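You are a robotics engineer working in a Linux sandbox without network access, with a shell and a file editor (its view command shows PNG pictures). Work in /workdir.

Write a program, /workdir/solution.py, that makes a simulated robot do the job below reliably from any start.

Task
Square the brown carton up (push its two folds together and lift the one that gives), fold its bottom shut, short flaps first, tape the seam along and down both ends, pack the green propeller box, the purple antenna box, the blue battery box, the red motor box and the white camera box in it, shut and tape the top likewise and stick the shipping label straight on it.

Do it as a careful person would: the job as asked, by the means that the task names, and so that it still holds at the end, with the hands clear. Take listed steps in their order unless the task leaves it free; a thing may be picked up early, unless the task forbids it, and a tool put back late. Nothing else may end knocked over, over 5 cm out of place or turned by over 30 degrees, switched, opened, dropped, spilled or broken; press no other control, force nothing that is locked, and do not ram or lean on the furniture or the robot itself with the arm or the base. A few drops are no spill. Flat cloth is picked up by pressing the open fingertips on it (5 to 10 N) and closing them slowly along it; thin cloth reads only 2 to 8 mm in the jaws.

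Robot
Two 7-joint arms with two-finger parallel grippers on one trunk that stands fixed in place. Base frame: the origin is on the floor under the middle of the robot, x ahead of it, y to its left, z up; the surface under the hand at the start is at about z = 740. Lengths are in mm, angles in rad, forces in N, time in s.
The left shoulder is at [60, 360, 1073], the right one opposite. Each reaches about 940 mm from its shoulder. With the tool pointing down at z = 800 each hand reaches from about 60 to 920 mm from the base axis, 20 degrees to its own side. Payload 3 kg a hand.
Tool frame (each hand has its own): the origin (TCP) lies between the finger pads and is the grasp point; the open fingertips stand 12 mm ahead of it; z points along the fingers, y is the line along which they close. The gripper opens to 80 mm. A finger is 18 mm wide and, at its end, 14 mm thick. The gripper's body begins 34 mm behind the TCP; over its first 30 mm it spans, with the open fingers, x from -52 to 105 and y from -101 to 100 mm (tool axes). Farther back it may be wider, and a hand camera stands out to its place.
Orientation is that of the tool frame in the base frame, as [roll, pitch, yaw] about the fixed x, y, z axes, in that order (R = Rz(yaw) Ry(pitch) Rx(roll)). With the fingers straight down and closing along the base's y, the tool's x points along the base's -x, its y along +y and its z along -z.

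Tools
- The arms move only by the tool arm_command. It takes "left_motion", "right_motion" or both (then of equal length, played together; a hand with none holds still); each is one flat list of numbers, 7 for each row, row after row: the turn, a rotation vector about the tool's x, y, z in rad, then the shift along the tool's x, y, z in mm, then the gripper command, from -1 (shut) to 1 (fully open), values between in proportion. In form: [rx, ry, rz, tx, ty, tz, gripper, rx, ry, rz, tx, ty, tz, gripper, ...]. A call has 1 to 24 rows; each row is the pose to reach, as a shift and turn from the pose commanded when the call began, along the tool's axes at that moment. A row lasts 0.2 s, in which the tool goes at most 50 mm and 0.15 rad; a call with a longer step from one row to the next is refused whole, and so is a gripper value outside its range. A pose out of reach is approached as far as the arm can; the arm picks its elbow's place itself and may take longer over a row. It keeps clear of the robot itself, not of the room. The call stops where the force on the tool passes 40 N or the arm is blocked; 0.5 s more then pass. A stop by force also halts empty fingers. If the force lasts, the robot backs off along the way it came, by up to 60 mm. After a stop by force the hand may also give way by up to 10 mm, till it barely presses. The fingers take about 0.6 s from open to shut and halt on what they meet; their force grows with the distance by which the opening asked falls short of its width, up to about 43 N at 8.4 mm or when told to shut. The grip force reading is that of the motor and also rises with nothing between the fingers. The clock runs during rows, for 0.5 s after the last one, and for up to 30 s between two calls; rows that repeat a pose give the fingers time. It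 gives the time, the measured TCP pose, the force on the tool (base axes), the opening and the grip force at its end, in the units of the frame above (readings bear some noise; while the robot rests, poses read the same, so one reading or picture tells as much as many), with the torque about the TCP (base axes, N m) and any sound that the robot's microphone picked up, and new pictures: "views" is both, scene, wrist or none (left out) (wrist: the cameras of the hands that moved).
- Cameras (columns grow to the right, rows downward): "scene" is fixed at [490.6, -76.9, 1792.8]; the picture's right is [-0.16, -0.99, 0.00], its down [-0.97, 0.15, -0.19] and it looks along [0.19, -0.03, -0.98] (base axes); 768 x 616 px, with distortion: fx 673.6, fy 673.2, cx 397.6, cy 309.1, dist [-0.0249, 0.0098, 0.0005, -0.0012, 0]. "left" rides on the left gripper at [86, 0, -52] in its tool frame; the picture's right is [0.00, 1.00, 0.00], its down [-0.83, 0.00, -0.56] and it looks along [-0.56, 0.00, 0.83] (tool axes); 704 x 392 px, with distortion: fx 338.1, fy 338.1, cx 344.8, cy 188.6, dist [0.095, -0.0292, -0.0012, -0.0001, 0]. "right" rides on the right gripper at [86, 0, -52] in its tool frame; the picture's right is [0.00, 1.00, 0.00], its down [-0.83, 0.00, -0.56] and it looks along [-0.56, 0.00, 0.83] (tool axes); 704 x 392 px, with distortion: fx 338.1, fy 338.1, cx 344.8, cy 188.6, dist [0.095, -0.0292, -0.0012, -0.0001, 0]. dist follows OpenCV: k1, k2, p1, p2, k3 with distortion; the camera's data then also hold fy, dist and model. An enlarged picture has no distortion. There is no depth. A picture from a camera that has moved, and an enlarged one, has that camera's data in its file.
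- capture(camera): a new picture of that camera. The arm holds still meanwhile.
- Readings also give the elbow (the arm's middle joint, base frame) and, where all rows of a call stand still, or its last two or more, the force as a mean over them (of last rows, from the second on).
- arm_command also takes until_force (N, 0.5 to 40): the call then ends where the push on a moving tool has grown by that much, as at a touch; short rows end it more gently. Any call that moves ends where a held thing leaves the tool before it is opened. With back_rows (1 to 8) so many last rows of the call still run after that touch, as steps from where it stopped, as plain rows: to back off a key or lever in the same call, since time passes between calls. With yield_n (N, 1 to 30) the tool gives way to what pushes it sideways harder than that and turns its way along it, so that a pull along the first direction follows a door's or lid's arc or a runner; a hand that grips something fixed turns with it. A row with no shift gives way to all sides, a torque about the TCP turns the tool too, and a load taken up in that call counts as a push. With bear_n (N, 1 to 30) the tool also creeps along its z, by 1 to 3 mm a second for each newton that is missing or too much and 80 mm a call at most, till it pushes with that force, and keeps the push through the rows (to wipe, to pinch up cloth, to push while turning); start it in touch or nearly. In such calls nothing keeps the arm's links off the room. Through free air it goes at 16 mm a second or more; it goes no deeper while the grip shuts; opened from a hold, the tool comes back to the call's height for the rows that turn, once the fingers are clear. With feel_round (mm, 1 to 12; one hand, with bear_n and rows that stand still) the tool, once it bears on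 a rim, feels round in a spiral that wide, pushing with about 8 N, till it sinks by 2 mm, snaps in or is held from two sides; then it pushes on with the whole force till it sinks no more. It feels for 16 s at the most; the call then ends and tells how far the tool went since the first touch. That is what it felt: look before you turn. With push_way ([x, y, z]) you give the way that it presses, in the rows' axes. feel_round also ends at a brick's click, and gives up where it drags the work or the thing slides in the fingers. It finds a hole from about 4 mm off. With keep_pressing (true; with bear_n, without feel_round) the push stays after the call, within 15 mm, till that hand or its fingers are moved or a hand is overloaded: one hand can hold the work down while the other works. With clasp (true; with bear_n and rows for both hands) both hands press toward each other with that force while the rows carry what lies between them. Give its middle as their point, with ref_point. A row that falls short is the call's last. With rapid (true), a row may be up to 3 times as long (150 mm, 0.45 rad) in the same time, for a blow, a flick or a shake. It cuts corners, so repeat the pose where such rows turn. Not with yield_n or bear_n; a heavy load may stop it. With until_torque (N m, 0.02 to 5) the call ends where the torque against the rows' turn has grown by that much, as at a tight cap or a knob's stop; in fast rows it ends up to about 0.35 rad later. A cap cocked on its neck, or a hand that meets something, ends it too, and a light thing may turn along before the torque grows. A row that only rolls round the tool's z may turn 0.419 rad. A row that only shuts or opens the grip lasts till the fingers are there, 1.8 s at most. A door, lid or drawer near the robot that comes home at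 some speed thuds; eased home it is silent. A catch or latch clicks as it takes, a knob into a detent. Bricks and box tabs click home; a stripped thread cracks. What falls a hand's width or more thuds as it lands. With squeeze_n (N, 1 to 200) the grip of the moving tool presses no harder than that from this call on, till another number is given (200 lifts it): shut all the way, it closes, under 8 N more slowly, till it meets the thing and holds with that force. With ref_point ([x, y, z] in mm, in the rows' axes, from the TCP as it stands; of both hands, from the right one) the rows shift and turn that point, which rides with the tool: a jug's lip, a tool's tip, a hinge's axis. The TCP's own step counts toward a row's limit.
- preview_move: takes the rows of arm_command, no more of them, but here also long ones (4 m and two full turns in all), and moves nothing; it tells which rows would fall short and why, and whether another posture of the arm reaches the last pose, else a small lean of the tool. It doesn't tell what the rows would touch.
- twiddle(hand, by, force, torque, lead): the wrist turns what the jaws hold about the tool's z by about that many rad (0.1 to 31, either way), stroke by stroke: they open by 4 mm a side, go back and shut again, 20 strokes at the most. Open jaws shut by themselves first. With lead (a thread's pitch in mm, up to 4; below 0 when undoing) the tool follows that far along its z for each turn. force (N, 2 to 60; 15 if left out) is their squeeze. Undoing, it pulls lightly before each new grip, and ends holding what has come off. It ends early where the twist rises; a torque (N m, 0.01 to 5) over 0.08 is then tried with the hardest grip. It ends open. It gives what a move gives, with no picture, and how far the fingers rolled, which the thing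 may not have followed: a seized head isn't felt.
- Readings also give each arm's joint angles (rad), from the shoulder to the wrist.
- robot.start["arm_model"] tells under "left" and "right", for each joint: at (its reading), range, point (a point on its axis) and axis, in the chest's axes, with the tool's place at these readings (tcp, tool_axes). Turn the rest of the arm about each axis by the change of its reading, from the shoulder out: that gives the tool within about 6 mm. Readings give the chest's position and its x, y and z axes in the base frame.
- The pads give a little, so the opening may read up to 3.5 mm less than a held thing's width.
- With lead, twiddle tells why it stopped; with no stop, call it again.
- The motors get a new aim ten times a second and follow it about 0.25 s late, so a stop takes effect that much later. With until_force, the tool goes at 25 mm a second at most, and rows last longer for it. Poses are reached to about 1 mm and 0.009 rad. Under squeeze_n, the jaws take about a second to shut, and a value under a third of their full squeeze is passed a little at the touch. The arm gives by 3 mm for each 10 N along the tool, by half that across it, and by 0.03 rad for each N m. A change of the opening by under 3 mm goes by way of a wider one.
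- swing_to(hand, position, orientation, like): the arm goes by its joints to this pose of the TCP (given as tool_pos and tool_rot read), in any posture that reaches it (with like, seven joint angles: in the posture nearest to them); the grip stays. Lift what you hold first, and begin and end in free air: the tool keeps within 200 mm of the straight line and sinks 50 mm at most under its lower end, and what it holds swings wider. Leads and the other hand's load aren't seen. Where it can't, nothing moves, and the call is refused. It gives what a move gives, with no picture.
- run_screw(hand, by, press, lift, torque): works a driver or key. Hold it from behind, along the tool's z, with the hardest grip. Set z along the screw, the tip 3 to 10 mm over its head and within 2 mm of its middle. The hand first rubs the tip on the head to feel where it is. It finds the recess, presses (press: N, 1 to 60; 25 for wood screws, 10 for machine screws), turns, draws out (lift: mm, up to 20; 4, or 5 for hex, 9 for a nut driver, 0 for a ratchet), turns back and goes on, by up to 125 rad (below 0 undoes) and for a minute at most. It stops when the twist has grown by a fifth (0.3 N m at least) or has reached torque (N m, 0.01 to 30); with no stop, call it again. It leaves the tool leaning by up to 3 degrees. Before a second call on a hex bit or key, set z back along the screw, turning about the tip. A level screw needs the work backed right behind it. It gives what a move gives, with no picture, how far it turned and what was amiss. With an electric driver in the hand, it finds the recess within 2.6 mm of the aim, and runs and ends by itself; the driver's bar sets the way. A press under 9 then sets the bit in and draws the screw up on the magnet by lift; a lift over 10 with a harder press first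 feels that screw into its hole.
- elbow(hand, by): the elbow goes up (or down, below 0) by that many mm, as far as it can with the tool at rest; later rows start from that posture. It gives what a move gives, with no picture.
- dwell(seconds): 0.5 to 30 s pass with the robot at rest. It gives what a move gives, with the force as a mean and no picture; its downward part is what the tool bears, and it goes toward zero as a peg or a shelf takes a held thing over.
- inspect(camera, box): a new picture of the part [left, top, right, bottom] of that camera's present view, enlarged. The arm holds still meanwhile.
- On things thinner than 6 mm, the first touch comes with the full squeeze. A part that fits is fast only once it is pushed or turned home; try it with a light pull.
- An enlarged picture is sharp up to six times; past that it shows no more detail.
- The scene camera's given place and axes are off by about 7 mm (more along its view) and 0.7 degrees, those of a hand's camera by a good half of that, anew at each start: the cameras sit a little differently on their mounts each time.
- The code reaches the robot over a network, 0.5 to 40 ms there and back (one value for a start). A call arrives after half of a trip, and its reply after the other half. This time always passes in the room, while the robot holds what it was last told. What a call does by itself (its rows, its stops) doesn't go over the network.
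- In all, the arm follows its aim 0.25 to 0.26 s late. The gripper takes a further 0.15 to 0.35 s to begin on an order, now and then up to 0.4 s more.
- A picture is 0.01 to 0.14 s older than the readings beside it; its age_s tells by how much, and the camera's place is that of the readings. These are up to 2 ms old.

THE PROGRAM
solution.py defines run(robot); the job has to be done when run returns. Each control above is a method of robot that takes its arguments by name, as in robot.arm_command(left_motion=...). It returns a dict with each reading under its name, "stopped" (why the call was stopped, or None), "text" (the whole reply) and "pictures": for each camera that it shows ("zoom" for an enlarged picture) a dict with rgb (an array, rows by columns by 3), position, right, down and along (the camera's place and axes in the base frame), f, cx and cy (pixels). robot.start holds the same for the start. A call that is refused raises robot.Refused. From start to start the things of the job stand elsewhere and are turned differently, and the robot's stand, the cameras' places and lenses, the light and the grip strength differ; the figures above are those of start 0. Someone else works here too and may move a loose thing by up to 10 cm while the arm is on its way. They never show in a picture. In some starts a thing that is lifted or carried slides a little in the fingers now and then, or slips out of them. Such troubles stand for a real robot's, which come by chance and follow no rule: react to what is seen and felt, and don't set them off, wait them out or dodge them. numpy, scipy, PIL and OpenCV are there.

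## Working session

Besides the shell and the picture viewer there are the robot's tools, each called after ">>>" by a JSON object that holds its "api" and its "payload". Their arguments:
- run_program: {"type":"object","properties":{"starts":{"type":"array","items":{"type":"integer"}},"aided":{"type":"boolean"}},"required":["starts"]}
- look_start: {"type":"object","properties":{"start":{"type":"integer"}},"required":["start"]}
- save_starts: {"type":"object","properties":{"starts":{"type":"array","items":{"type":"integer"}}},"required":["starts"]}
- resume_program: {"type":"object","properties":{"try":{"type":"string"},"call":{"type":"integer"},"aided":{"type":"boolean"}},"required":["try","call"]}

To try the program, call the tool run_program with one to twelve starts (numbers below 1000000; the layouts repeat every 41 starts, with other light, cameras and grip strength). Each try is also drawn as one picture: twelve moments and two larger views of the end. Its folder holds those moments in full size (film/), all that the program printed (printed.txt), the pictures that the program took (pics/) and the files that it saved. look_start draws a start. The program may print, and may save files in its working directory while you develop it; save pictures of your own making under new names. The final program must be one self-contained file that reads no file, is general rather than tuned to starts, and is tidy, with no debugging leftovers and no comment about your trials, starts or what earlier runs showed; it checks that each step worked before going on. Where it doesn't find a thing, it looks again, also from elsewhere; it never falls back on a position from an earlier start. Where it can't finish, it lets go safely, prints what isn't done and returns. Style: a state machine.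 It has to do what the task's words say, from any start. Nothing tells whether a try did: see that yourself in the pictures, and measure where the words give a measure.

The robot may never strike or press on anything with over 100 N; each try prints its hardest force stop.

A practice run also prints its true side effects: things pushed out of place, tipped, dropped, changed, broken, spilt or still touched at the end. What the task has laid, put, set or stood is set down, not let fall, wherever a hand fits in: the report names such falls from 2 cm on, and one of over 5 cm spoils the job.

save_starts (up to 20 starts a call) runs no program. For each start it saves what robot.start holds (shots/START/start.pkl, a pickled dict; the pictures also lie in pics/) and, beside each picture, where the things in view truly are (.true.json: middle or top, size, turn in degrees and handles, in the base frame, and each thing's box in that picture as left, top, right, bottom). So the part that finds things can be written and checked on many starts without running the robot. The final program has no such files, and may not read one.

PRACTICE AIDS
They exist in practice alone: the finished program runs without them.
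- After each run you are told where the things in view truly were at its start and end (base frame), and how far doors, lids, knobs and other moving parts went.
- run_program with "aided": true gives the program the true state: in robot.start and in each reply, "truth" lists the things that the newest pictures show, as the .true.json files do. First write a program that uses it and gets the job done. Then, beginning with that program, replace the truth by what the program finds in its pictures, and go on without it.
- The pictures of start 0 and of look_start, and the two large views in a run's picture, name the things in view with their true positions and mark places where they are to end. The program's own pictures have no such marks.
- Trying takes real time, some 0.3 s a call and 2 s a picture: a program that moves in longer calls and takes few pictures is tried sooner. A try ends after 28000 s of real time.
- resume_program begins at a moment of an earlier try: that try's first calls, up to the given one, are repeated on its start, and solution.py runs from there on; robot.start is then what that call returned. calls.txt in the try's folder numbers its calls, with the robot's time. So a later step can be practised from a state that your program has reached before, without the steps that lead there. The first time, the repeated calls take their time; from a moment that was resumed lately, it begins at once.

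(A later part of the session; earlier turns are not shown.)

```bash
cd /workdir && cat src/30_vision.py
```

```text
# ---------------------------------------------------------------- vision

EDGE_BINS = 12                  # directions of edges that are told apart
UNSEEN = 0.15                   # what a point out of sight counts for
Fit = namedtuple('Fit', 'place extra edges colour seen')


def ramp(value, zero, one):
    return np.clip((value - zero) / (one - zero), 0, 1)


# Colours, from the logarithms of red/green, blue/green and brightness, each relative to the table's.
COLOURS = {
    'red': lambda a, b, v: ramp(a, .35, .6) * ramp(b, -.8, -.5),
    'green': lambda a, b, v: ramp(a, -.25, -.45) * ramp(b, .3, .1),
    'blue': lambda a, b, v: ramp(a, -.35, -.55) * ramp(b, .45, .65),
    'purple': lambda a, b, v: ramp(a, -.3, -.15) * ramp(b, .45, .65),
    'orange': lambda a, b, v: ramp(b, -.45, -.75),
    'white': lambda a, b, v: ramp(b, .08, .2) * ramp(b, .7, .55) * ramp(a, -.5, -.35) * ramp(v, -.8, -.4),
    'brown': lambda a, b, v: ramp(np.abs(a), .25, .15) * ramp(b, .22, .12) * ramp(b, -.7, -.5),
    'wood': lambda a, b, v: COLOURS['brown'](a, b, v) * ramp(v, -1.1, -.7),
    'dark': lambda a, b, v: ramp(v, -.4, -.7) * ramp(b, -.2, .1),
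}


class View:
    """An undistorted picture with its camera, and maps of its edges and colours."""

    def __init__(self, picture):
        self.eye = np.array(picture['position'], float)
        self.axes = np.column_stack([picture['right'], picture['down'], picture['along']])
        self.focal = np.array([picture['f'], picture.get('fy', picture['f'])])
        self.centre = np.array([picture['cx'], picture['cy']])
        self.height, self.width = picture['rgb'].shape[:2]
        lens = np.array([[self.focal[0], 0, self.centre[0]], [0, self.focal[1], self.centre[1]], [0, 0, 1]])
        u, v = cv2.initUndistortRectifyMap(lens, np.array(picture.get('dist', np.zeros(5)), float), None, lens,
                                           (self.width, self.height), cv2.CV_32FC1)
        self.rgb = cv2.remap(picture['rgb'], u, v, cv2.INTER_CUBIC, borderMode=cv2.BORDER_REPLICATE)
        self.valid = (u > 2) & (u < self.width - 3) & (v > 2) & (v < self.height - 3)
        self.valid[[0, -1]] = self.valid[:, [0, -1]] = False
        self.wood = np.zeros(3)
        self.tool = None
        self.maps = {}

    def remount(self, turn, shift):
        """Turn and shift the camera in the frame of its tool."""
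        origin, axes, _ = self.tool
        self.eye = origin + axes @ (turn @ axes.T @ (self.eye - origin) + shift)
        self.axes = axes @ turn @ axes.T @ self.axes

    def project(self, points):
        seen = (points - self.eye) @ self.axes
        return self.centre + self.focal * seen[..., :2] / np.maximum(seen[..., 2:], 1.0)

    def on_plane(self, pixels, z):
        pixels = np.asarray(pixels, float)
        rays = np.concatenate([(pixels - self.centre) / self.focal, np.ones_like(pixels[..., :1])], -1) @ self.axes.T
        return self.eye + rays * (z - self.eye[2]) / np.minimum(rays[..., 2:], -1e-3)

    def cover(self, blocks):
        """Leave out the parts of the picture that these blocks fill."""
        mask = np.zeros((self.height, self.width), np.uint8)
        for block in blocks:
            corners = block.corners()
            ahead = (corners - self.eye) @ self.axes[:, 2] > 10
            if ahead.sum() > 3:
                cv2.fillConvexPoly(mask, cv2.convexHull(self.project(corners[ahead]).astype(np.int32)), 1)
        self.valid &= mask == 0

    def tones(self):
        if 'tones' not in self.maps:
            red, green, blue = np.moveaxis(np.log(cv2.GaussianBlur(self.rgb.astype(np.float32), (0, 0), .8) + 4), -1, 0)
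            self.maps['tones'] = np.stack([red - green, blue - green, green])
        return self.maps['tones']

    def colour(self, name):
        if name not in self.maps:
            share = COLOURS[name](*(self.tones() - self.wood[:, None, None].astype(np.float32)))
            self.maps[name] = np.where(self.valid, share, .3).astype(np.float32)
        return self.maps[name]

    def edges(self, spread=0):
        """Per direction, how surely a sharp edge runs through each pixel, or within the spread of it."""
        if ('edges', spread) in self.maps:
            return self.maps['edges', spread]
        if spread:
            near = np.ones((2 * spread + 1,) * 2, np.uint8)
            maps = [cv2.GaussianBlur(cv2.dilate(m, near), (0, 0), spread / 2) - cv2.blur(m, (41, 41))
                    for m in self.edges()]
        else:
            picture = np.log(self.rgb.astype(np.float32) + 12)
            fine, broad = (self.gradient_forms(picture, sigma) for sigma in (.9, 3.))
            maps = []
            for angle in np.arange(EDGE_BINS) * np.pi / EDGE_BINS:
                weights = np.float32([np.cos(angle) ** 2, np.sin(2 * angle), np.sin(angle) ** 2])
                across = np.maximum(fine @ weights, 0)
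                along = np.maximum(fine[..., 0] + fine[..., 2] - across, 0)
                sharp = np.sqrt(across) - .7 * np.sqrt(along) - np.sqrt(np.maximum(broad @ weights, 0))
                sharp = np.maximum(sharp - .003, 0)
                maps.append(sharp / (sharp + .025))
        self.maps['edges', spread] = np.where(self.valid, np.array(maps), np.float32(UNSEEN))
        return self.maps['edges', spread]

    @staticmethod
    def gradient_forms(picture, sigma):
        smooth = cv2.GaussianBlur(picture, (0, 0), sigma)
        du, dv = (cv2.Sobel(smooth, cv2.CV_32F, *order, scale=1 / 8) for order in ((1, 0), (0, 1)))
        return np.stack([cv2.transform(p, np.full((1, 3), 1 / 3)) for p in (du * du, du * dv, dv * dv)], -1)

    def index(self, pixels):
        u = np.clip(pixels[..., 0] + .5, 0, self.width - 1).astype(np.int32)
        return np.clip(pixels[..., 1] + .5, 0, self.height - 1).astype(np.int32), u

    def sweep(self, points, shifts):
        """The pixels' flat indices of points (columns) under each of many shifts (rows)."""
        a, b = np.float32((points - self.eye) @ self.axes).T, np.float32(shifts @ self.axes).T[..., None]
        nearness = 1 / np.maximum(a[2] + b[2], 1)
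        u, v = (np.clip((a[k] + b[k]) * nearness * float(self.focal[k]) + float(self.centre[k] + .5), 0, size - 1)
                for k, size in enumerate((self.width, self.height)))
        return v.astype(np.int32) * self.width + u.astype(np.int32)

    def tones_at(self, points):
        rows, columns = self.index(self.project(points))
        return self.tones()[:, rows, columns]

    def colour_at(self, name, points):
        return self.colour(name)[self.index(self.project(points))]

    def crossings(self, points, tangents):
        """For points of edges: their pixels, the normals in the picture and the normals' bins."""
        pixels = self.project(points)
        way = self.project(points + tangents) - pixels
        normals = unit(np.stack([-way[:, 1], way[:, 0] + 1e-9], -1))
        bins = np.round(np.arctan2(normals[:, 1], normals[:, 0]) * EDGE_BINS / np.pi).astype(int) % EDGE_BINS
        return pixels, normals, bins

    def edges_at(self, pixels, bins):
        """Edge evidence at pixels (points by offsets), interpolated."""
        u = np.clip(pixels[..., 0], 0, self.width - 1)
        v = np.clip(pixels[..., 1], 0, self.height - 1) + bins[:, None] * self.height
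        return cv2.remap(self.edges().reshape(-1, self.width), u.astype(np.float32), v.astype(np.float32),
                         cv2.INTER_LINEAR)

    def blobs(self, name, z, least):
        """Where the larger patches of a colour lie, if at this height."""
        mask = cv2.morphologyEx((self.colour(name) > .5).astype(np.uint8), cv2.MORPH_CLOSE, np.ones((5, 5), np.uint8))
        _, _, stats, centres = cv2.connectedComponentsWithStats(mask)
        found = []
        for area, centre in zip(stats[1:, cv2.CC_STAT_AREA], centres[1:]):
            point = self.on_plane(centre, z)
            size = area * (np.linalg.norm(point - self.eye) / self.focal[0]) ** 2
            if size > least:
                found.append((point, size))
        return found


def in_sight(view, points, blocks):
    pulled = points + unit(view.eye - points) * .8
    free = np.ones(len(points), bool)
    for block in blocks:
        free &= ~block.grown(-.05).blocks_sight(view.eye, pulled)
    return free


def placed(blocks, place):
    return [b.carried(place(), place.axes) for b in blocks]


def visible_edges(view, shape, place, screens=(), thin=1):
    """The samples of a shape's edges that nothing hides from this view."""
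    which, share = sample_lines(shape.lines, shape.spacing * thin)
    points = place.all(points_on(shape.lines, which, share))
    free = in_sight(view, points, placed(shape.blocks, place) + list(screens))
    return which[free], share[free]


def colour_probes(view, shape, place, screens=()):
    """Local points that should show a colour (+1), and points just outside the outline that should not (-1)."""
    probes = [(name, points, 1) for name, points in shape.spots]
    eye = place.local(view.eye)
    for block in shape.blocks:
        if block.colour:
            rim = shape.spacing
            inner, outer = block.grown(-rim).edges(), block.grown(rim).edges()
            inner, outer = (points_on(e, *sample_lines(e, 3 * rim)) for e in (inner, outer))
            probes += [(block.colour, inner, 1),
                       (block.colour, outer[~block.grown(rim / 2).blocks_sight(eye, outer, np.inf)], -1)]
    probes = [(n, p[in_sight(view, place.all(p), screens)], s) for n, p, s in probes]
    return [p for p in probes if len(p[1])]


def colour_score(view, probes, place, shifts):
    """How well the colours agree, from -1 to 1, for each shift of the place."""
    total, count = np.zeros(len(shifts)), 0
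    for name, points, sign in probes:
        total += sign * view.colour(name).take(view.sweep(place.all(points), shifts)).mean(1)
        count += sign > 0
    return total / max(count, 1)


def search(shape, views, about, radius, turns, screens=(), keep=3):
    """The most likely places within a radius of a place, with headings turned by the given angles."""
    step = max(shape.spacing * .8, radius / 25)
    steps = np.arange(-(radius // step), radius // step + 1) * step
    shifts = np.array([(x, y, 0) for x in steps for y in steps])
    scores = np.zeros((len(turns), len(shifts)))
    for view in views:
        spread = int(np.clip(.6 * step * view.focal[0] / np.linalg.norm(view.eye - about(z=TABLE + 40)), 2, 12))
        for row, turn in zip(scores, turns):
            place = about.moved(turn=turn)
            which, share = visible_edges(view, shape, place, screens, thin=2.5)
            if len(which):
                points = place.all(points_on(shape.lines, which, share))
                bins = view.crossings(points, unit(np.diff(shape.lines[which], axis=1)[:, 0]) @ place.axes.T)[2]
                row += view.edges(spread).take(view.sweep(points, shifts) + bins * view.valid.size).mean(1)
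            row += .5 * colour_score(view, colour_probes(view, shape, place, screens), place, shifts)
    found = []
    for rank in np.argsort(scores, axis=None)[:-300:-1]:
        turn, shift = np.unravel_index(rank, scores.shape)
        place = Place(*(about.xy + shifts[shift, :2]), about.yaw + turns[turn])
        if all(place.gap(p) > 2.5 * step or abs(wrap(place.yaw - p.yaw)) > 15 for p in found):
            found.append(place)
        if len(found) == keep:
            break
    return found


def align(lines_of, values, spans, views, samples_of):
    """Refine parameters till the lines that they give lie on the pictures' edges.

    The first three parameters are searched together and the others one by one, in narrowing ranges.
    """
    values, spans = np.array(values, float), np.array(spans, float)
    grid = np.array(list(itertools.product(np.linspace(-1, 1, 9), repeat=3)))
    line = np.linspace(-1, 1, 25)
    for scale in (1, .45, .18, .06):
        lines = lines_of(values)
        nudged = [lines_of(values + .01 * d) for d in np.diag(spans)]
        profiles, slopes = [], []
        for view in views:
            which, share = samples_of(view, values)
            points = points_on(lines, which, share)
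            pixels, normals, bins = view.crossings(points, unit(lines[which, 1] - lines[which, 0]))
            inside = view.valid[view.index(pixels)]
            if inside.sum() < 5:
                continue
            slope = np.column_stack([((view.project(points_on(n, which, share)) - pixels) * normals).sum(1)
                                     for n in nudged])[inside] * 100 * scale
            reach = np.abs(slope[:, :3]).sum(1).mean() * 2 + 2
            offsets = np.linspace(-reach, reach, 81)
            profile = view.edges_at(pixels[inside, None] + normals[inside, None] * offsets[:, None], bins[inside])
            blur = max(.4, np.abs(slope[:, :3]).max(1).mean() / 7) * 40 / reach
            profiles.append(cv2.GaussianBlur(profile, (2 * int(3 * blur + 1) + 1, 1), blur))
            slopes.append(slope * 40 / reach)
        if not profiles:
            break
        profile, slope = np.concatenate(profiles), np.concatenate(slopes)
        rows = np.arange(len(profile))

        def best(trials):
            columns = np.clip(trials @ slope.T + 40.5, 0, 80).astype(np.int32)
            return trials[np.argmax(profile[rows, columns].mean(1) - 1e-4 * (trials ** 2).sum(1))]

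        step = best(np.pad(grid, ((0, 0), (0, len(values) - 3))))
        for k in range(3, len(values)):
            step = best(step + np.outer(line, np.eye(len(values))[k]))
        values += step * spans * scale
    return values


def judge(shape, place, views, screens=()):
    """How well edges and colours agree with the shape at this place, and how much of it the best view shows."""
    edges, colours, seen = [], [], []
    for view in views:
        which, share = visible_edges(view, shape, place, screens)
        points = place.all(points_on(shape.lines, which, share))
        pixels, normals, bins = view.crossings(points, unit(np.diff(shape.lines[which], axis=1)[:, 0]) @ place.axes.T)
        inside = view.valid[view.index(pixels)]
        if inside.sum() > 5:
            across = pixels[inside, None] + normals[inside, None] * np.linspace(-1, 1, 3)[:, None]
            edges.append(view.edges_at(across, bins[inside]).max(1).mean())
            colours.append(colour_score(view, colour_probes(view, shape, place, screens), place, np.zeros((1, 3)))[0])
            seen.append(inside.mean())
    if not seen:
        return 0.0, 0.0, 0.0
    weights = np.square(seen)
    return np.average(edges, weights=weights), np.average(colours, weights=weights), max(seen)


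def refine(make, views, place, extra=(), extra_spans=(), screens=(), span=None):
    """Fit a shape's place, and the further parameters of its maker, from a near guess."""
    shape = make(*extra)
    size = np.abs(shape.lines[..., :2]).max()
    span = span or shape.spacing

    def lines_of(values):
        return Place(*values[:3]).all(make(*values[3:]).lines)

    def samples_of(view, values):
        return visible_edges(view, make(*values[3:]), Place(*values[:3]), screens)

    values = align(lines_of, [*place, *extra], [span, span, np.degrees(span / size), *extra_spans], views, samples_of)
    place, extra = Place(*values[:3]), tuple(values[3:])
    return Fit(place, extra, *judge(make(*extra), place, views, screens))


def merit(fit):
    return (fit.edges + fit.colour) * min(1.0, .3 + fit.seen)


def calibrate(view, origin, axes, opening):
    """How the hand's camera truly sits, from its view of the pads: a shift in the tool's axes and a roll.

    Also gives how well the pads' outline was matched.
    """
    pads = pads_shape(opening)
    which, share = sample_lines(pads, 1.0)
    local = points_on(pads, which, share)
    points = origin + local @ axes.T
    pixels, normals, bins = view.crossings(points, unit(np.diff(pads[which], axis=1)[:, 0]) @ axes.T)
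    middles = view.project(origin + np.outer(np.sign(local[:, 1]), Y * (opening / 2 + 3)) @ axes.T)
    outward = 2.5 * normals * np.sign(((pixels - middles) * normals).sum(1, keepdims=True))
    shifts = np.array(list(itertools.product(np.arange(-14, 14.1), repeat=3)))
    trials = view.project(points - (shifts @ axes.T)[:, None])
    bright = np.where(view.valid, view.tones()[2], np.nan)
    contrast = np.clip(bright[view.index(trials + outward)] - bright[view.index(trials - outward)], -.8, .8)
    guess = shifts[np.argmax(np.nan_to_num(contrast, nan=.2).mean(1))]

    def lines_of(values):
        return view.eye + (origin + (pads - values[:3]) @ axes.T - view.eye) @ rot(view.axes[:, 2], values[3])

    values = align(lines_of, [*guess, 0], [1.5, 1.5, 1.5, 1], [view], lambda *_: (which, share))
    pixels = view.project(points_on(lines_of(values), which, share))
    return values[:3], values[3], view.edges_at(pixels[:, None], bins).mean()


def best_fit(make, views, guesses, **options):
    fits = [refine(make, views, guess, **options) for guess in guesses]
    return max(fits, key=merit, default=None)


def find_near(shape, views, place, screens=()):
    return refine(lambda: shape, views, search(shape, views, place, 16, np.arange(-6, 7, 3), screens, keep=1)[0],
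                  screens=screens)


def patches(views, colour, z, least, most):
    """Places on the table where patches of a colour and of about the right size are seen."""
    found = []
    for view in views:
        for point, size in view.blobs(colour, z, least):
            on_table = 200 < point[0] < 1150 and -850 < point[1] < 750
            if size < most and on_table and all(np.linalg.norm(point - p) > 20 for p in found):
                found.append(point)
    return found


def showing(views, point):
    return [v for v in views if v.valid[v.index(v.project(point))]]


def find_box(views, colour, size, screens=()):
    length, width, height = size
    shape, fits = box_shape(colour, size), []
    turns = np.arange(0, 90 if length == width else 180, 7.5)
    for point in patches(views, colour, TABLE + height / 2, .2 * length * width, 4 * length * width):
        near = showing(views, point)
        guesses = search(shape, near, Place(*point[:2], 0), 20, turns, screens, keep=2)
        fits.append(best_fit(lambda: shape, near, guesses, screens=screens))
    return max(fits, key=merit, default=None)


def find_gun(views, screens=()):
    shape, fits = gun_shape(), []
    for hub in patches(views, 'red', TABLE + 54, 2500, 9000):
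        near = showing(views, hub)
        poses = [Place(*hub[:2], yaw).moved(-36, -8) for yaw in range(-180, 180, 5)]
        pose = max(poses, key=lambda p: sum(colour_score(v, colour_probes(v, shape, p), p, np.zeros((1, 3)))[0]
                                            for v in near))
        guesses = search(shape, near, pose, 15, np.arange(-6, 7, 3), screens, keep=1)
        fits.append(best_fit(lambda: shape, near, guesses, screens=screens))
    return max(fits, key=merit, default=None)


def find_feeder(views):
    shape, fits = feeder_shape(), []
    for point in patches(views, 'white', LABEL_HEIGHT, 1500, 12000):
        near = showing(views, point)
        if any(v.colour_at('dark', circle(*point, 55)).mean() > .35 for v in near):
            fits.append(best_fit(lambda: shape, near, search(shape, near, Place(*point[:2], 0), 25,
                                                             np.arange(-180, 180, 8), keep=2)))
    return max(fits, key=merit, default=None)


def find_large(shape, views, about, radius, turns):
    """Find a large thing in a wide area: roughly first, then finely."""
    return max((find_near(shape, views, rough) for rough in search(shape, views, about, radius, turns, keep=4)),
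               key=merit)


def find_table_edge(views):
    """The x of the table's near edge, where the floor's colour gives way to the wood's."""
    xs = np.arange(100, 560, 4)
    points = np.array([[(x, y, TABLE) for y in range(-600, 400, 20)] for x in xs], float)
    wood = np.mean([view.colour_at('wood', points).mean(1) for view in views], axis=0)
    return float(xs[np.argmax(np.correlate(wood, np.repeat([-1, 1], 10), 'valid')) + 10])


def support(views, lines, blocks, spacing):
    """How many samples of these lines lie on edges, less a toll for each one in sight."""
    which, share = sample_lines(lines, spacing)
    points, tangents = points_on(lines, which, share), unit(np.diff(lines[which], axis=1)[:, 0])
    total = 0.0
    for view in views:
        pixels, normals, bins = view.crossings(points, tangents)
        free = in_sight(view, points, blocks) & view.valid[view.index(pixels)]
        if free.any():
            across = pixels[free, None] + normals[free, None] * np.linspace(-1.5, 1.5, 4)[:, None]
            total += (view.edges_at(across, bins[free]).max(1) - .25).sum()
    return total


def find_flaps(views, attitude, place, flaps, skew):
    """The angles of the upper flaps, each tried over its whole range; a hidden one keeps its guess."""
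    flaps = list(flaps)
    for k in (2, 3, 0, 1):
        def score(angle):
            blocks = placed(carton_shape(attitude, flaps[:k] + [angle] + flaps[k + 1:], skew).blocks, place)
            return support(views, blocks[k].edges(), blocks, 8) - 2 * min(1, abs(angle - flaps[k]) / 30)
        flaps[k] = max(np.arange(-100, 101, 3), key=score)
    return flaps


def find_carton(views, attitude, about, flaps, skew, radius):
    """Fit the opened carton. Gives the fit, the angles of the flaps and the skew. Shut flaps are taken to stay so."""
    def make(skew, *angles):
        return carton_shape(attitude, angles or flaps, skew)

    shape, loose = make(skew), () if flaps == SHUT else flaps
    guesses = search(shape, views, about, radius, np.arange(-30, 31, 5)) if radius else [about]
    guesses = [search(shape, views, guess, 17, np.arange(-6, 7, 3), keep=1)[0] for guess in guesses]
    fit = best_fit(make, views, guesses, extra=(skew, *loose), extra_spans=(8, *[10] * len(loose)))
    if loose and attitude != 'lying':
        loose = find_flaps(views, attitude, fit.place, fit.extra[1:], fit.extra[0])
        fit = refine(make, views, fit.place, (fit.extra[0], *loose), (3, 4, 4, 4, 4), span=5)
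    return fit, fit.extra[1:] or flaps, fit.extra[0]


def area_inside(view, colour, place):
    """How many square mm of a colour lie in the upright carton."""
    floor = np.array([(x, y, TABLE + 45) for x in range(-96, 97, 4) for y in range(-68, 69, 4)], float)
    return 16 * np.sum(view.colour_at(colour, place.all(floor)) > .5)


def tape_cover(view, place, points):
    """The share of these points on the carton's middle plane whose colour differs from the card's on both sides."""
    middle, *sides = (view.tones_at(place.all(points + y * Y))[:2] for y in (0, -42, 42))
    return np.mean(np.min([np.linalg.norm(middle - side, axis=0) for side in sides], axis=0) > .1)


class Eyes:
    """Takes pictures and keeps what is known of the cameras: their true mounting and the table's colour in each."""

    def __init__(self, robot, arms):
        self.robot, self.arms = robot, arms
        self.mounts = {hand: (np.eye(3), np.zeros(3)) for hand in HANDS}
        self.wood = {}
        self.given = {}             # each camera's stated place and axes, in its tool's frame
        for hand in HANDS:
            view, tool = View(robot.start['pictures'][hand]), arms.pose(hand)
            self.given[hand] = (view.eye - tool.point) @ tool.axes, tool.axes.T @ view.axes

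    def capture(self, hand):
        view = View(self.robot.capture(camera=hand)['pictures'][hand])
        eye, axes = self.given[hand]
        tool = view.axes @ np.linalg.inv(axes)
        view.tool = view.eye - tool @ eye, tool, self.arms.opening(hand)
        return view

    def look(self, hand):
        view = self.capture(hand)
        origin, axes, opening = view.tool
        view.wood = self.wood.get(hand, view.wood)
        view.remount(*self.mounts[hand])
        view.cover([block.carried(origin, axes) for block in finger_blocks(opening)])
        return view

    def mount(self, hand):
        """Correct a hand camera's place by its view of the open fingers. Tells whether they were seen well."""
        view = self.capture(hand)
        origin, axes, _ = view.tool
        shift, roll, evidence = calibrate(view, *view.tool)
        if evidence > .35:
            eye, turn = (view.eye - origin) @ axes, rot(view.axes[:, 2] @ axes, roll)
            self.mounts[hand] = turn, shift + eye - turn @ eye
        return evidence > .35

    def trim(self, hand, views, shape, place):
        """Correct the camera's remaining tilt, in these views too: the last two must agree on a flat thing's place."""
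        fits = [refine(lambda: shape, [view], place) for view in views[-2:]]
        if min(fit.edges for fit in fits) < .4 or min(fit.seen for fit in fits) < .45:
            return
        point = place(z=TABLE + 10)
        drifts = []
        for view in views[-2:]:
            moves = np.cross(view.axes.T[:2], point - view.tool[0])
            ray = point - view.eye
            drifts.append((moves - np.outer(moves[:, 2], ray / ray[2]))[:, :2].T)
        tilt = np.linalg.solve(drifts[0] - drifts[1], fits[1].place.xy - fits[0].place.xy)
        if np.linalg.norm(tilt) < .03:
            turn = Rotation.from_rotvec(views[0].axes[:, :2] @ tilt @ views[0].tool[1]).as_matrix()
            self.mounts[hand] = tuple(turn @ part for part in self.mounts[hand])
            for view in views:
                view.remount(turn, np.zeros(3))

    def learn_wood(self, camera, views):
        points = np.array([(x, y, TABLE) for x in range(420, 800, 10) for y in range(-650, 300, 10)], float)
        tones = [view.tones_at(points)[:, view.valid[view.index(view.project(points))]] for view in views]
        self.wood[camera] = np.median(np.hstack(tones), axis=1)
        for view in views:
            view.wood = self.wood[camera]
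```

```bash
cd /workdir && cat dev/wrap.py dev/build.py dev/lg.sh dev/tr.sh && grep STATE runs/071_start33/log.txt | tail -12 && grep STATE runs/071_start35/log.txt | tail -8 && grep STATE runs/071_start15/log.txt | tail -8
```

```text
# ======== development logging (not part of the final program)
import re as _re, json as _json, time as _time, hashlib as _hl, traceback as _tb, sys as _sys
from numpy import array, float32, float64
_LOG = open('log.txt', 'w')
def _log(*a): print(*a, file=_LOG, flush=True)
def _r(v, n=1): return np.round(np.array(v, float), n).tolist()
class _Robot:
    def __init__(s, robot):
        s._r, s.start, s.Refused, s.n, s.t, s.truth = robot, robot.start, robot.Refused, FIRST_CALL, 0, {}
    def __getattr__(s, name):
        def call(**kw):
            r = getattr(s._r, name)(**kw); s.n += 1; s.t = r.get('time', s.t)
            f = _sys._getframe(1); st = []
            while f and f.f_code.co_name != 'run':
                st.append('%s:%d' % (f.f_code.co_name, f.f_lineno)); f = f.f_back
            st = [x for x in st[::-1] if not x.startswith(('move:', 'go:', '_', '<', 'wrapped'))]
            t = '%d t%.0f %s %s' % (s.n, s.t, name if name != 'arm_command' else '', '>'.join(st))
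            if name == 'capture':
                tr = r.get('truth') or []
                s.truth.update({x['name'].replace('brown carton', 'c'): x for x in tr})
                open('truth.jsonl', 'a').write(_json.dumps([s.n, kw['camera'], tr, s.job_state()]) + '\n')
                t += ' ' + kw['camera']
            else:
                for h in HANDS:
                    if h + '_motion' in kw or kw.get('hand') == h:
                        t += ' | %s %s F%s o%.1f q%s' % (h[0].upper(), _r(r[h + '_tool_pos']), _r(r[h + '_contact_force']), r[h + '_opening'], _r(r[h + '_joint angles'], 2))
                    elif np.linalg.norm(r[h + '_contact_force']) > 3.5: t += ' | (%s F%s)' % (h[0], _r(r[h + '_contact_force'], 0))
                odd = [l for l in r['text'].split('\n') if l.strip() and not _re.match(r'(time|left_|right_|chest|truth|stopped|\w+ joints allow|stops so far)', l)]
                if odd: t += ' TEXT ' + ' // '.join(odd).replace('out of reach, approached as far as the arm can', 'OOR')[:330]
                if r.get('stopped'): t += ' STOP ' + r['stopped'][:110]
                if r.get('sound'): t += ' SOUND ' + str(r['sound'])
            _log(t)
            return r
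        return call
    def job_state(s):
        j = s.job
        return {'mounts': {h: [m.tolist() for m in v] for h, v in j.eyes.mounts.items()}, 'wood': {h: v.tolist() for h, v in j.eyes.wood.items()},
                'carton': j.carton and [j.carton.attitude, list(j.carton.place), list(j.carton.flaps), j.carton.skew], 'open': {h: j.arms.opening(h) for h in HANDS}}
def _true_carton(T):
    try:
        v = T['c']; out = 'true y%.0f t%s ' % (v['yaw'], v.get('tilt'))
        w = [np.array(T[k]['centre']) for k in ('c left wall', 'c right wall') if k in T]
        if len(w) == 2: out += 'mid%s ' % _r((w[0] + w[1])[:2] / 2)
        return out + ' '.join('%s=%g' % (''.join(x[0] for x in n.split()[1:]), v['now']) for n, v in sorted(T.items()) if 'now' in v and abs(v['now']) > 3)
    except KeyError: return ''
def _wrap(cls, name, after):
    old = getattr(cls, name)
    def wrapped(self, *a, **k):
        t0 = _time.process_time(); r = old(self, *a, **k); after(self, a, r, _time.process_time() - t0); return r
    setattr(cls, name, wrapped)
def _fc(j, a, r, t):
    _log('     fit', r[0].attitude, _r(r[0].place), _r(r[0].flaps, 0), 'skew %.1f ev %.2f rad %d cpu %.1f' % (r[0].skew, r[1], a[2], t)); j._ev = max(getattr(j, '_ev', 0), r[1])
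_wrap(Job, 'fit_carton', _fc)
def _lc(j, a, r, t):
    c = j.carton; _log('   FIT', c.attitude[:3], _r(c.place), *([] if c.attitude == 'flat' else [[int(x) for x in c.flaps], 'sk%.0f' % c.skew]), 'ev %.2f cpu %.0f' % (j._ev, t), _true_carton(j.robot.truth)); j._ev = 0
_wrap(Job, 'locate_carton', _lc)
def _rec(j, a, r, t):
    n = a[0]; tr = [v for k, v in j.robot.truth.items() if k.startswith({'gun': 'red tape', 'feeder': 'shipping', 'red': 'red motor'}.get(n, n))]
    p = j.table.places.get(n); e = [999]
    if r and tr: e = [*(p.xy - tr[0]['centre'][:2]), wrap(p.yaw - tr[0]['yaw'], 90)]
    _log('     rec' if max(np.abs(e)) < 4 else '   REC', n, r, _r(p or []), 'err', _r(e), 'cpu %.1f' % t, 'true', tr and (tr[0]['centre'], tr[0]['yaw'] + 90 * (n != 'gun'), tr[0].get('tilt')))
_wrap(Job, 'recognise', _rec)
_wrap(Table, 'rearrangement', lambda j, a, r, t: _log('   MOVE', r.name, r.hand, r.lifted, _r(r.pose.point), _r(r.place), 'cpu %.1f' % t))
_wrap(Table, 'choose_squaring_place', lambda j, a, r, t: _log('   PLAN edge', j.edge, 'spot', _r(j.spot), 'sq', _r(r), {k: _r(j.places[k], 0) for k in ('board', 'shirts')}))
_wrap(Eyes, 'trim', lambda j, a, r, t: _log('     MOUNT', a[0], _r(np.degrees(Rotation.from_matrix(j.mounts[a[0]][0]).as_rotvec()), 2), _r(j.mounts[a[0]][1])))
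_wrap(Eyes, 'mount', lambda j, a, r, t: _log('     MOUNT0' if r else '   MOUNT0', a[0], r, _r(np.degrees(Rotation.from_matrix(j.mounts[a[0]][0]).as_rotvec()), 2), _r(j.mounts[a[0]][1])))
def _wrapf(name, fmt):
    old = globals()[name]
    def wrapped(*a, **k):
        r = old(*a, **k); s = fmt(a, r)
        if s: _log('    ' if name == 'sure' else '  ', name, s)
        return r
    globals()[name] = wrapped
_wrapf('sure', lambda a, r: a[0] and '%s e%.2f c%.2f s%.2f' % (_r(a[0].place), a[0].edges, a[0].colour, a[0].seen))
_wrapf('tape_cover', lambda a, r: '%.2f' % r)
_wrapf('area_inside', lambda a, r: r and '%s %d' % (a[1], r))
def _snapshot(j):
    with np.printoptions(threshold=10 ** 9, precision=6, linewidth=10 ** 9):
        return repr({'job': {k: getattr(j, k) for k in ('carton', 'squaring_place', 'route', 'loads', 'clasping', 'todo', 'look_alike')}, 'eyes': {'mounts': j.eyes.mounts, 'wood': j.eyes.wood},
                     'table': {k: getattr(j.table, k) for k in ('edge', 'sizes', 'places', 'spot')}, 'arms': {'aim': j.arms.aim}})
class _Stop(BaseException): pass
def _state(name):
    old = getattr(Job, name)
    def wrapped(j):
        if name == STOP_AT[0]:
            STOP_AT[1] -= 1
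        open('states.jsonl', 'a').write(_json.dumps([j.robot.n, name, _snapshot(j)]) + '\n')
        if name == STOP_AT[0] and STOP_AT[1] <= 0: raise _Stop
        _log('STATE', name, 'call', j.robot.n, 't %.0f' % j.robot.t)
        try: return old(j)
        except Exception as e:
            _log('TROUBLE', name, repr(e)); _TR.append(1)
            if len(_TR) > MAX_TROUBLE: print('dev stop:', name, e, 'call', j.robot.n); _log(_tb.format_exc()); raise _Stop
            raise
    setattr(Job, name, wrapped)
_TR = []
for _n in [n for n in vars(Job)][list(vars(Job)).index('survey'):]:
    if callable(vars(Job)[_n]) and not _n.startswith('_'): _state(_n)
def run(robot):
    global SAVED, FIRST_CALL
    if SAVED:
        SAVED = min(SAVED, key=lambda x: sum(np.linalg.norm(eval(x[2])['arms']['aim'][h].point - robot.start[h + '_tool_pos']) for h in HANDS)); FIRST_CALL = SAVED[0]
        for h in HANDS: robot.start.setdefault('pictures', {})[h] = robot.capture(camera=h)['pictures'][h]
        FIRST_CALL += 2
    r = _Robot(robot); j = r.job = Job(r)
    if SAVED:
        d = eval(SAVED[2])
        for k, o in (('job', j), ('eyes', j.eyes), ('table', j.table), ('arms', j.arms)): vars(o).update(d[k])
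    try: j.run(*SAVED[1:2])
    except _Stop: pass
    except Exception: _log(_tb.format_exc()); print(_tb.format_exc()[-600:])
    print('end t %.0f calls %d' % (r.t, r.n))
"""build.py [final] [stop=state:n] [max=n] [resume=runs/xxx:call]"""
import sys,glob,json
o=dict(a.split('=') if '=' in a else (a,1) for a in sys.argv[1:])
s=''.join(open(f).read()+('\n' if i else '\n') for i,f in enumerate(sorted(glob.glob('/workdir/src/[1-9]*.py'))))
import re
s=re.sub(r'\n{4,}','\n\n\n',s).rstrip('\n')+'\n'
if 'final' not in o:
    saved=[]; first=0
    if 'resume' in o:
        for one in o['resume'].split(','):
            d,c=one.split(':'); first=int(c)
            if not d.startswith('runs'): d='runs/'+d
            x=[x for x in map(json.loads,open(f'/workdir/{d}/states.jsonl')) if x[0]==first][0 if 'firststate' in o else -1]
            if 'state' in o: x[1]=o['state']
            saved.append(x)
    if 'exp' in o: s+='\n'+open('/workdir/dev/'+o['exp']).read()
    st=o.get('stop','none:1').split(':')
    s+=f"\nSAVED={saved!r}\nFIRST_CALL={first}\nSTOP_AT=[{st[0]!r},{int(st[1]) if len(st)>1 else 1}]\nMAX_TROUBLE={int(o.get('max',99))}\n"+open('/workdir/dev/wrap.py').read()
open('/workdir/solution.py','w').write(s); compile(s,'solution.py','exec'); print(len(s.splitlines()),'lines')
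#!/bin/bash
# lg.sh run from to : compact call lines
awk -v a=$2 -v b=$3 '{ if ($1 ~ /^[0-9]+$/) n=$1; if (n>=a && n<=b) print }' runs/$1/log.txt | sed -E 's/ q\[[^]]*\]//g; s/, /,/g; s/  +/ /g' | cut -c1-${4:-220}
#!/bin/bash
# tr.sh run [before] [after] [max troubles]: the calls before each trouble
grep -v '^     \|^  File\|^Traceback\|^    ' runs/$1/log.txt | grep -B${2:-5} -A${3:-0} -m${4:-3} '^TROUBLE' | sed -E 's/, /,/g; s/ t([0-9]+) +/ t\1 /; s/>travel:[0-9]+>travel:[0-9]+/>tr/; s/; the commanded.*//; s/hand OOR: row[^(]*//g; s/>look:[0-9]+>capture:[0-9]+//; s/hardest press of base,trunk or arm so far/HP/' | { [ -n "$Q" ] && cat || sed -E 's/ q\[[^]]*\]//g'; } | cut -c1-${W:-230}
STATE fold_longs call 156 t 284
STATE take_gun call 172 t 318
STATE tape call 180 t 333
STATE put_gun call 217 t 404
STATE check_tape call 222 t 416
STATE fold_longs call 227 t 426
STATE take_gun call 247 t 462
STATE tape call 255 t 478
STATE fold_longs call 298 t 558
STATE take_gun call 317 t 595
STATE fold_longs call 335 t 620
STATE fold_longs call 343 t 626
STATE fold_longs call 116 t 210
STATE take_gun call 132 t 244
STATE fold_longs call 140 t 260
STATE take_gun call 159 t 297
STATE fold_longs call 173 t 322
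STATE take_gun call 192 t 358
STATE fold_longs call 210 t 383
STATE fold_longs call 218 t 390
STATE take_gun call 423 t 804
STATE tape call 432 t 820
STATE fold_longs call 440 t 834
STATE take_gun call 459 t 872
STATE fold_longs call 478 t 899
STATE take_gun call 502 t 947
STATE fold_longs call 520 t 972
STATE take_gun call 544 t 1018
```

```bash
cd /workdir && dev/lg.sh 071_start33 172 228 200 | cut -c1-200; echo; dev/lg.sh 071_start33 284 298 200
```

```text
172 t318 fold_longs:1920 | L [456.3,-234.6,932.1] F[3.0,0.1,14.8] o78.8
STATE take_gun call 172 t 318
173 t319 take_gun:1929>reach_for:1621>travel:1543>travel:1253>rise:1226 | (l F[2.0,1.0,14.0]) | R [676.5,-338.0,1108.1] F[1.0,-0.3,-0.4] o6.1
174 t323 take_gun:1929>reach_for:1621>travel:1543>travel:1258 | (l F[1.0,1.0,15.0]) | R [724.9,-564.7,900.4] F[-0.7,-0.5,-0.7] o60.0
175 t323 capture take_gun:1929>reach_for:1622>find:1611>look:739>capture:732 right
 sure [762.9,-545.7,2.5] e0.73 c0.79 s0.81
 sure [762.9,-545.7,2.5] e0.73 c0.79 s0.81
 sure [762.9,-545.7,2.5] e0.73 c0.79 s0.81
 sure [762.9,-545.7,2.5] e0.73 c0.79 s0.81
 rec gun True [762.9,-545.7,2.5] err [-2.1,0.3,0.5] cpu 0.2 true ([765.0,-546.0,769.0],2.0,0)
176 t325 take_gun:1932>pick_up:1634 | (l F[1.0,-0.0,13.0]) | R [714.2,-563.1,802.4] F[-0.5,0.5,1.2] o60.0
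177 t326 take_gun:1932>pick_up:1635 | (l F[1.0,1.0,13.0]) | R [714.4,-566.4,792.0] F[-0.1,0.4,0.1] o60.0
178 t327 take_gun:1932>pick_up:1636 | (l F[1.0,0.0,13.0]) | R [722.4,-567.6,769.1] F[-0.2,-0.1,2.3] o60.0
179 t329 take_gun:1932>pick_up:1638>grip:1215 | (l F[1.0,-1.0,14.0]) | R [722.1,-567.1,768.8] F[1.7,1.0,2.8] o21.8
180 t333 take_gun:1933 | (l F[1.0,1.0,13.0]) | R [500.9,-582.1,1108.1] F[-0.2,0.8,-4.6] o22.1
STATE tape call 180 t 333
181 t338 tape:1963 | (l F[1.0,-0.0,14.0]) | R [653.8,-147.0,1056.3] F[0.3,1.0,-4.4] o22.0
182 t339 tape:1965 | (l F[1.0,-0.0,14.0]) | R [647.8,-151.3,1054.0] F[0.6,0.8,-3.5] o22.0
183 t340 tape:1967>roll:1950 | (l F[0.0,-0.0,14.0]) | R [638.1,-155.7,1054.9] F[2.2,-0.2,-4.0] o22.0
184 t341 tape:1967>roll:1950 | (l F[-0.0,-0.0,14.0]) | R [636.6,-156.4,1054.3] F[2.3,0.7,-4.4] o21.7
185 t342 tape:1968>roll:1950 | (l F[-1.0,-2.0,14.0]) | R [634.8,-157.9,1054.6] F[2.3,1.6,-3.8] o21.7
186 t344 tape:1968>roll:1950 | (l F[-1.0,1.0,14.0]) | R [632.1,-158.7,1054.4] F[3.3,1.9,-3.7] o22.4
187 t345 tape:1968>roll:1950 | (l F[-2.0,0.0,15.0]) | R [631.8,-159.2,1074.3] F[3.1,1.4,-4.4] o22.4 TEXT heard: rip
188 t346 tape:1968>roll:1950 | (l F[-3.0,-3.0,14.0]) | R [630.3,-159.7,1074.7] F[4.1,1.3,-3.4] o22.5
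189 t348 tape:1968>roll:1950 | (l F[-3.0,-1.0,14.0]) | R [628.9,-160.3,1093.2] F[3.5,3.3,-5.0] o22.6 TEXT heard: rip
190 t349 tape:1968>roll:1950 | (l F[-3.0,-1.0,14.0]) | R [627.1,-160.8,1093.7] F[4.0,0.8,-4.8] o22.7
191 t351 tape:1969 | (l F[1.0,-1.0,13.0]) | R [651.2,-150.1,1124.3] F[0.5,0.5,-3.6] o22.0
192 t353 tape:1971>touch:1206 | R [651.6,-150.0,1115.9] F[1.1,-0.4,-3.5] o22.0 TEXT heard: rip STOP stopped in row 5 (right hand): the force on the tool changed by as much as was asked; the commanded 
193 t354 tape:1975>roll:1950 | R [651.6,-149.9,1115.8] F[-0.2,-0.6,-0.5] o22.0
194 t355 tape:1975>roll:1950 | R [651.4,-149.7,1115.7] F[1.5,0.5,6.6] o21.8
195 t357 tape:1975>roll:1950 | R [626.9,-160.1,1115.9] F[0.7,1.9,6.0] o21.8 TEXT heard: rip
196 t359 tape:1975>roll:1950 | R [601.7,-170.2,1115.9] F[0.4,1.4,4.3] o21.8 TEXT heard: rip
197 t360 tape:1975>roll:1950 | R [577.9,-181.1,1115.6] F[0.6,0.3,4.9] o21.8 TEXT heard: rip
198 t366 tape:1978 | L [514.6,-139.8,951.6] F[0.0,0.1,-0.2] o50.1 | (r F[0.0,1.0,6.0])
199 t367 tape:1980 | L [514.4,-139.5,941.6] F[-0.2,-0.2,0.2] o50.1 | (r F[0.0,-0.0,6.0])
200 t368 tape:1981 | L [514.8,-140.3,931.4] F[0.7,0.8,17.1] o50.1 | (r F[1.0,0.0,6.0])
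201 t371 tape:1984>roll:1950 | (l F[0.0,1.0,16.0]) | R [495.0,-216.0,1118.0] F[0.3,0.9,5.0] o21.8 TEXT heard: rip,rip
202 t374 tape:1984>roll:1950 | (l F[0.0,1.0,17.0]) | R [431.1,-242.9,1109.4] F[-0.8,0.2,1.5] o22.3 TEXT heard: rip
203 t375 tape:1984>roll:1950 | (l F[-0.0,0.0,17.0]) | R [430.8,-242.9,1109.1] F[-1.3,-0.2,3.3] o22.3
204 t378 tape:1984>roll:1950 | (l F[0.0,-0.0,17.0]) | R [375.2,-266.9,1092.6] F[0.2,0.5,0.9] o22.3 TEXT heard: rip,rip
205 t380 tape:1984>roll:1950 | (l F[-0.0,1.0,16.0]) | R [326.1,-288.5,1073.0] F[-0.4,0.3,0.4] o22.3 TEXT heard: rip
206 t381 tape:1984>roll:1950 | (l F[0.0,1.0,17.0]) | R [325.6,-288.7,1072.3] F[-1.4,-0.4,2.1] o22.3
207 t386 tape:1985 | (l F[0.0,1.0,18.0]) | R [266.5,-312.2,1014.1] F[0.2,0.1,-4.5] o21.7
208 t387 tape:1987>roll:1950 | (l F[-0.0,1.0,18.0]) | R [274.8,-308.8,1011.2] F[-3.2,-1.7,-3.9] o22.1 TEXT heard: rip
209 t388 tape:1987>roll:1950 | (l F[2.0,1.0,17.0]) | R [275.9,-308.2,1012.0] F[-7.0,-2.5,-0.9] o22.1
210 t390 tape:1987>roll:1950 | (l F[2.0,-1.0,17.0]) | R [276.1,-308.8,994.0] F[-4.6,-1.3,-3.3] o22.1 TEXT heard: rip
211 t391 tape:1987>roll:1950 | (l F[0.0,0.0,18.0]) | R [276.6,-308.3,994.2] F[-6.9,-2.3,-1.3] o22.1
212 t392 tape:1987>roll:1950 | (l F[0.0,0.0,17.0]) | R [276.5,-308.3,973.1] F[-4.2,-2.2,-2.6] o22.1 TEXT heard: rip
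213 t393 tape:1987>roll:1950 | (l F[1.0,1.0,17.0]) | R [277.0,-308.6,973.4] F[-6.5,-2.4,-2.4] o22.1
214 t399 tape:1988 | R [358.2,-273.8,1041.6] F[-2.0,-0.4,-2.1] o22.6 TEXT heard: snap STOP stopped in row 13 (right hand): the force on the tool changed by as much as was asked; the commanded pose now
215 t400 tape:1989 | R [336.4,-283.6,1043.0] F[-0.2,0.5,-5.2] o22.2
216 t402 tape:1990 | R [591.1,-413.0,1159.1] F[0.2,1.0,-3.6] o21.9
217 t404 tape:1991 | L [477.4,-49.4,1040.8] F[0.7,0.6,-0.1] o50.2 | (r F[-0.0,0.0,-4.0])
STATE put_gun call 217 t 404
218 t409 put_gun:1996>set_down:1645>travel:1543>travel:1258 | R [723.1,-564.9,804.3] F[1.0,0.2,-4.0] o21.9
219 t410 put_gun:1996>set_down:1646 | R [723.3,-566.3,790.3] F[0.8,0.1,-4.8] o21.9
220 t412 put_gun:1996>set_down:1647>touch:1206 | R [725.2,-565.3,768.8] F[-0.1,0.1,-1.9] o21.9 STOP stopped in row 10 (right hand): the force on the tool changed by as much as was asked; the commanded
221 t414 put_gun:1996>set_down:1649>grip:1215 | R [725.1,-565.3,769.5] F[1.2,0.1,1.9] o60.0
222 t416 put_gun:1996>set_down:1650 | R [713.1,-564.6,804.8] F[0.4,0.3,0.1] o60.0
STATE check_tape call 222 t 416
223 t418 check_tape:2002>pictures_from:1546>travel:1543>travel:1253>rise:1226 | L [476.4,-48.8,1109.6] F[-0.6,-0.2,-0.3] o50.2 | R [709.5,-565.2,1111.4] F[0.6,0.6,0.4] o60.0
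224 t423 check_tape:2002>pictures_from:1546>travel:1543>travel:1258 | L [615.1,-53.7,1110.2] F[-0.3,-0.5,-1.0] o80.1 | R [465.0,-382.1,1109.1] F[0.3,0.2,0.2] o80.3
225 t426 check_tape:2002>pictures_from:1546>travel:1543>travel:1258 | L [640.6,-54.2,1067.2] F[0.1,-0.4,0.3] o80.1 | R [419.7,-348.1,1065.2] F[0.5,0.1,0.1] o80.3
226 t426 capture check_tape:2002>pictures_from:1547>look:739>capture:732 left
227 t426 capture check_tape:2002>pictures_from:1547>look:739>capture:732 right
 fit inverted [531.9,-201.2,24.2] [90.0,90.0,90.0,90.0] skew 3.6 ev 0.49 rad 0 cpu 0.4
 FIT inv [531.9,-201.2,24.2] [90,90,90,90] sk4 ev 0.63 cpu 0 true y-156 t90 mid[532.0,-202.0] bbf=90.2 bw=92.6 fbf=90.4 lbf=92.6 lw=87.4 rbf=93.5 rw=87.4
 tape_cover 0.85
 tape_cover 0.00
 tape_cover 1.00
 tape_cover 1.00
STATE fold_longs call 227 t 426
228 t428 fold_longs:1888>locate_carton:1580>pictures_from:1546>travel:1543>travel:1253>rise:1226 | L [639.2,-54.4,1108.9] F[0.6,0.5,-0.2] o80.1 | R [418.5,-348.9,1110.3] F[-0.3,-0.2,-0.1] o80.3

284 t532 tape:1987>roll:1950 | (l F[1.0,1.0,15.0]) | R [280.4,-311.5,995.1] F[-0.2,-0.7,-3.9] o22.3 TEXT heard: rip
285 t534 tape:1987>roll:1950 | (l F[1.0,0.0,15.0]) | R [282.2,-310.9,995.2] F[-5.8,-1.5,-3.1] o22.3
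286 t535 tape:1987>roll:1950 | (l F[1.0,-0.0,16.0]) | R [282.6,-311.2,974.9] F[-4.2,-1.8,-4.0] o22.2 TEXT heard: rip
287 t536 tape:1987>roll:1950 | (l F[1.0,0.0,14.0]) | R [283.0,-311.1,974.5] F[-5.8,-2.1,-2.3] o22.2
288 t541 tape:1988 | (l F[1.0,0.0,15.0]) | R [365.7,-274.7,1044.7] F[-2.3,-1.7,-1.6] o22.4 TEXT heard: snap
289 t543 tape:1989 | (l F[1.0,0.0,15.0]) | R [339.2,-286.9,1044.0] F[-0.6,0.2,-4.5] o22.0
290 t545 tape:1990 | (l F[0.0,1.0,16.0]) | R [595.1,-415.3,1163.9] F[0.7,0.2,0.1] o0.0 TEXT heard: thud
291 t546 tape:1991 | L [513.0,-139.2,954.0] F[-0.5,0.9,1.7] o49.5 | (r F[-0.0,1.0,4.0]) STOP stopped in row 3 (right hand): the held thing left the tool; the commanded pose is now the measured one
TROUBLE tape Trouble('stopped in row 3 (right hand): the held thing left the tool; the commanded pose is now the measured one')
292 t547 let_go:1727>withdraw:1713 | R [604.9,-437.3,1179.8] F[0.5,-0.6,-0.5] o0.0
293 t548 let_go:1727>withdraw:1713 | L [503.5,-119.6,971.6] F[0.0,-0.3,0.6] o49.5
294 t550 let_go:1727>unload:1720>grip:1215 | R [605.0,-437.0,1179.8] F[-0.3,0.8,-0.8] o12.0
295 t551 let_go:1727>unload:1720>grip:1215 | L [503.4,-120.0,971.6] F[-0.7,-0.3,-0.7] o49.5
296 t552 let_go:1727>travel:1253>rise:1226 | L [503.3,-118.5,1110.1] F[0.9,-0.5,-0.4] o49.5
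297 t557 let_go:1727>travel:1258 | L [502.3,431.7,1107.9] F[0.2,-1.0,-0.8] o79.5 | R [507.5,-568.8,1116.5] F[0.0,-0.3,-0.3] o79.9
298 t558 let_go:1727>travel:1258 | L [502.6,480.4,1106.8] F[-0.5,0.0,0.0] o79.5 | R [500.0,-580.2,1111.4] F[-0.1,0.5,0.0] o79.9
STATE fold_longs call 298 t 558
```

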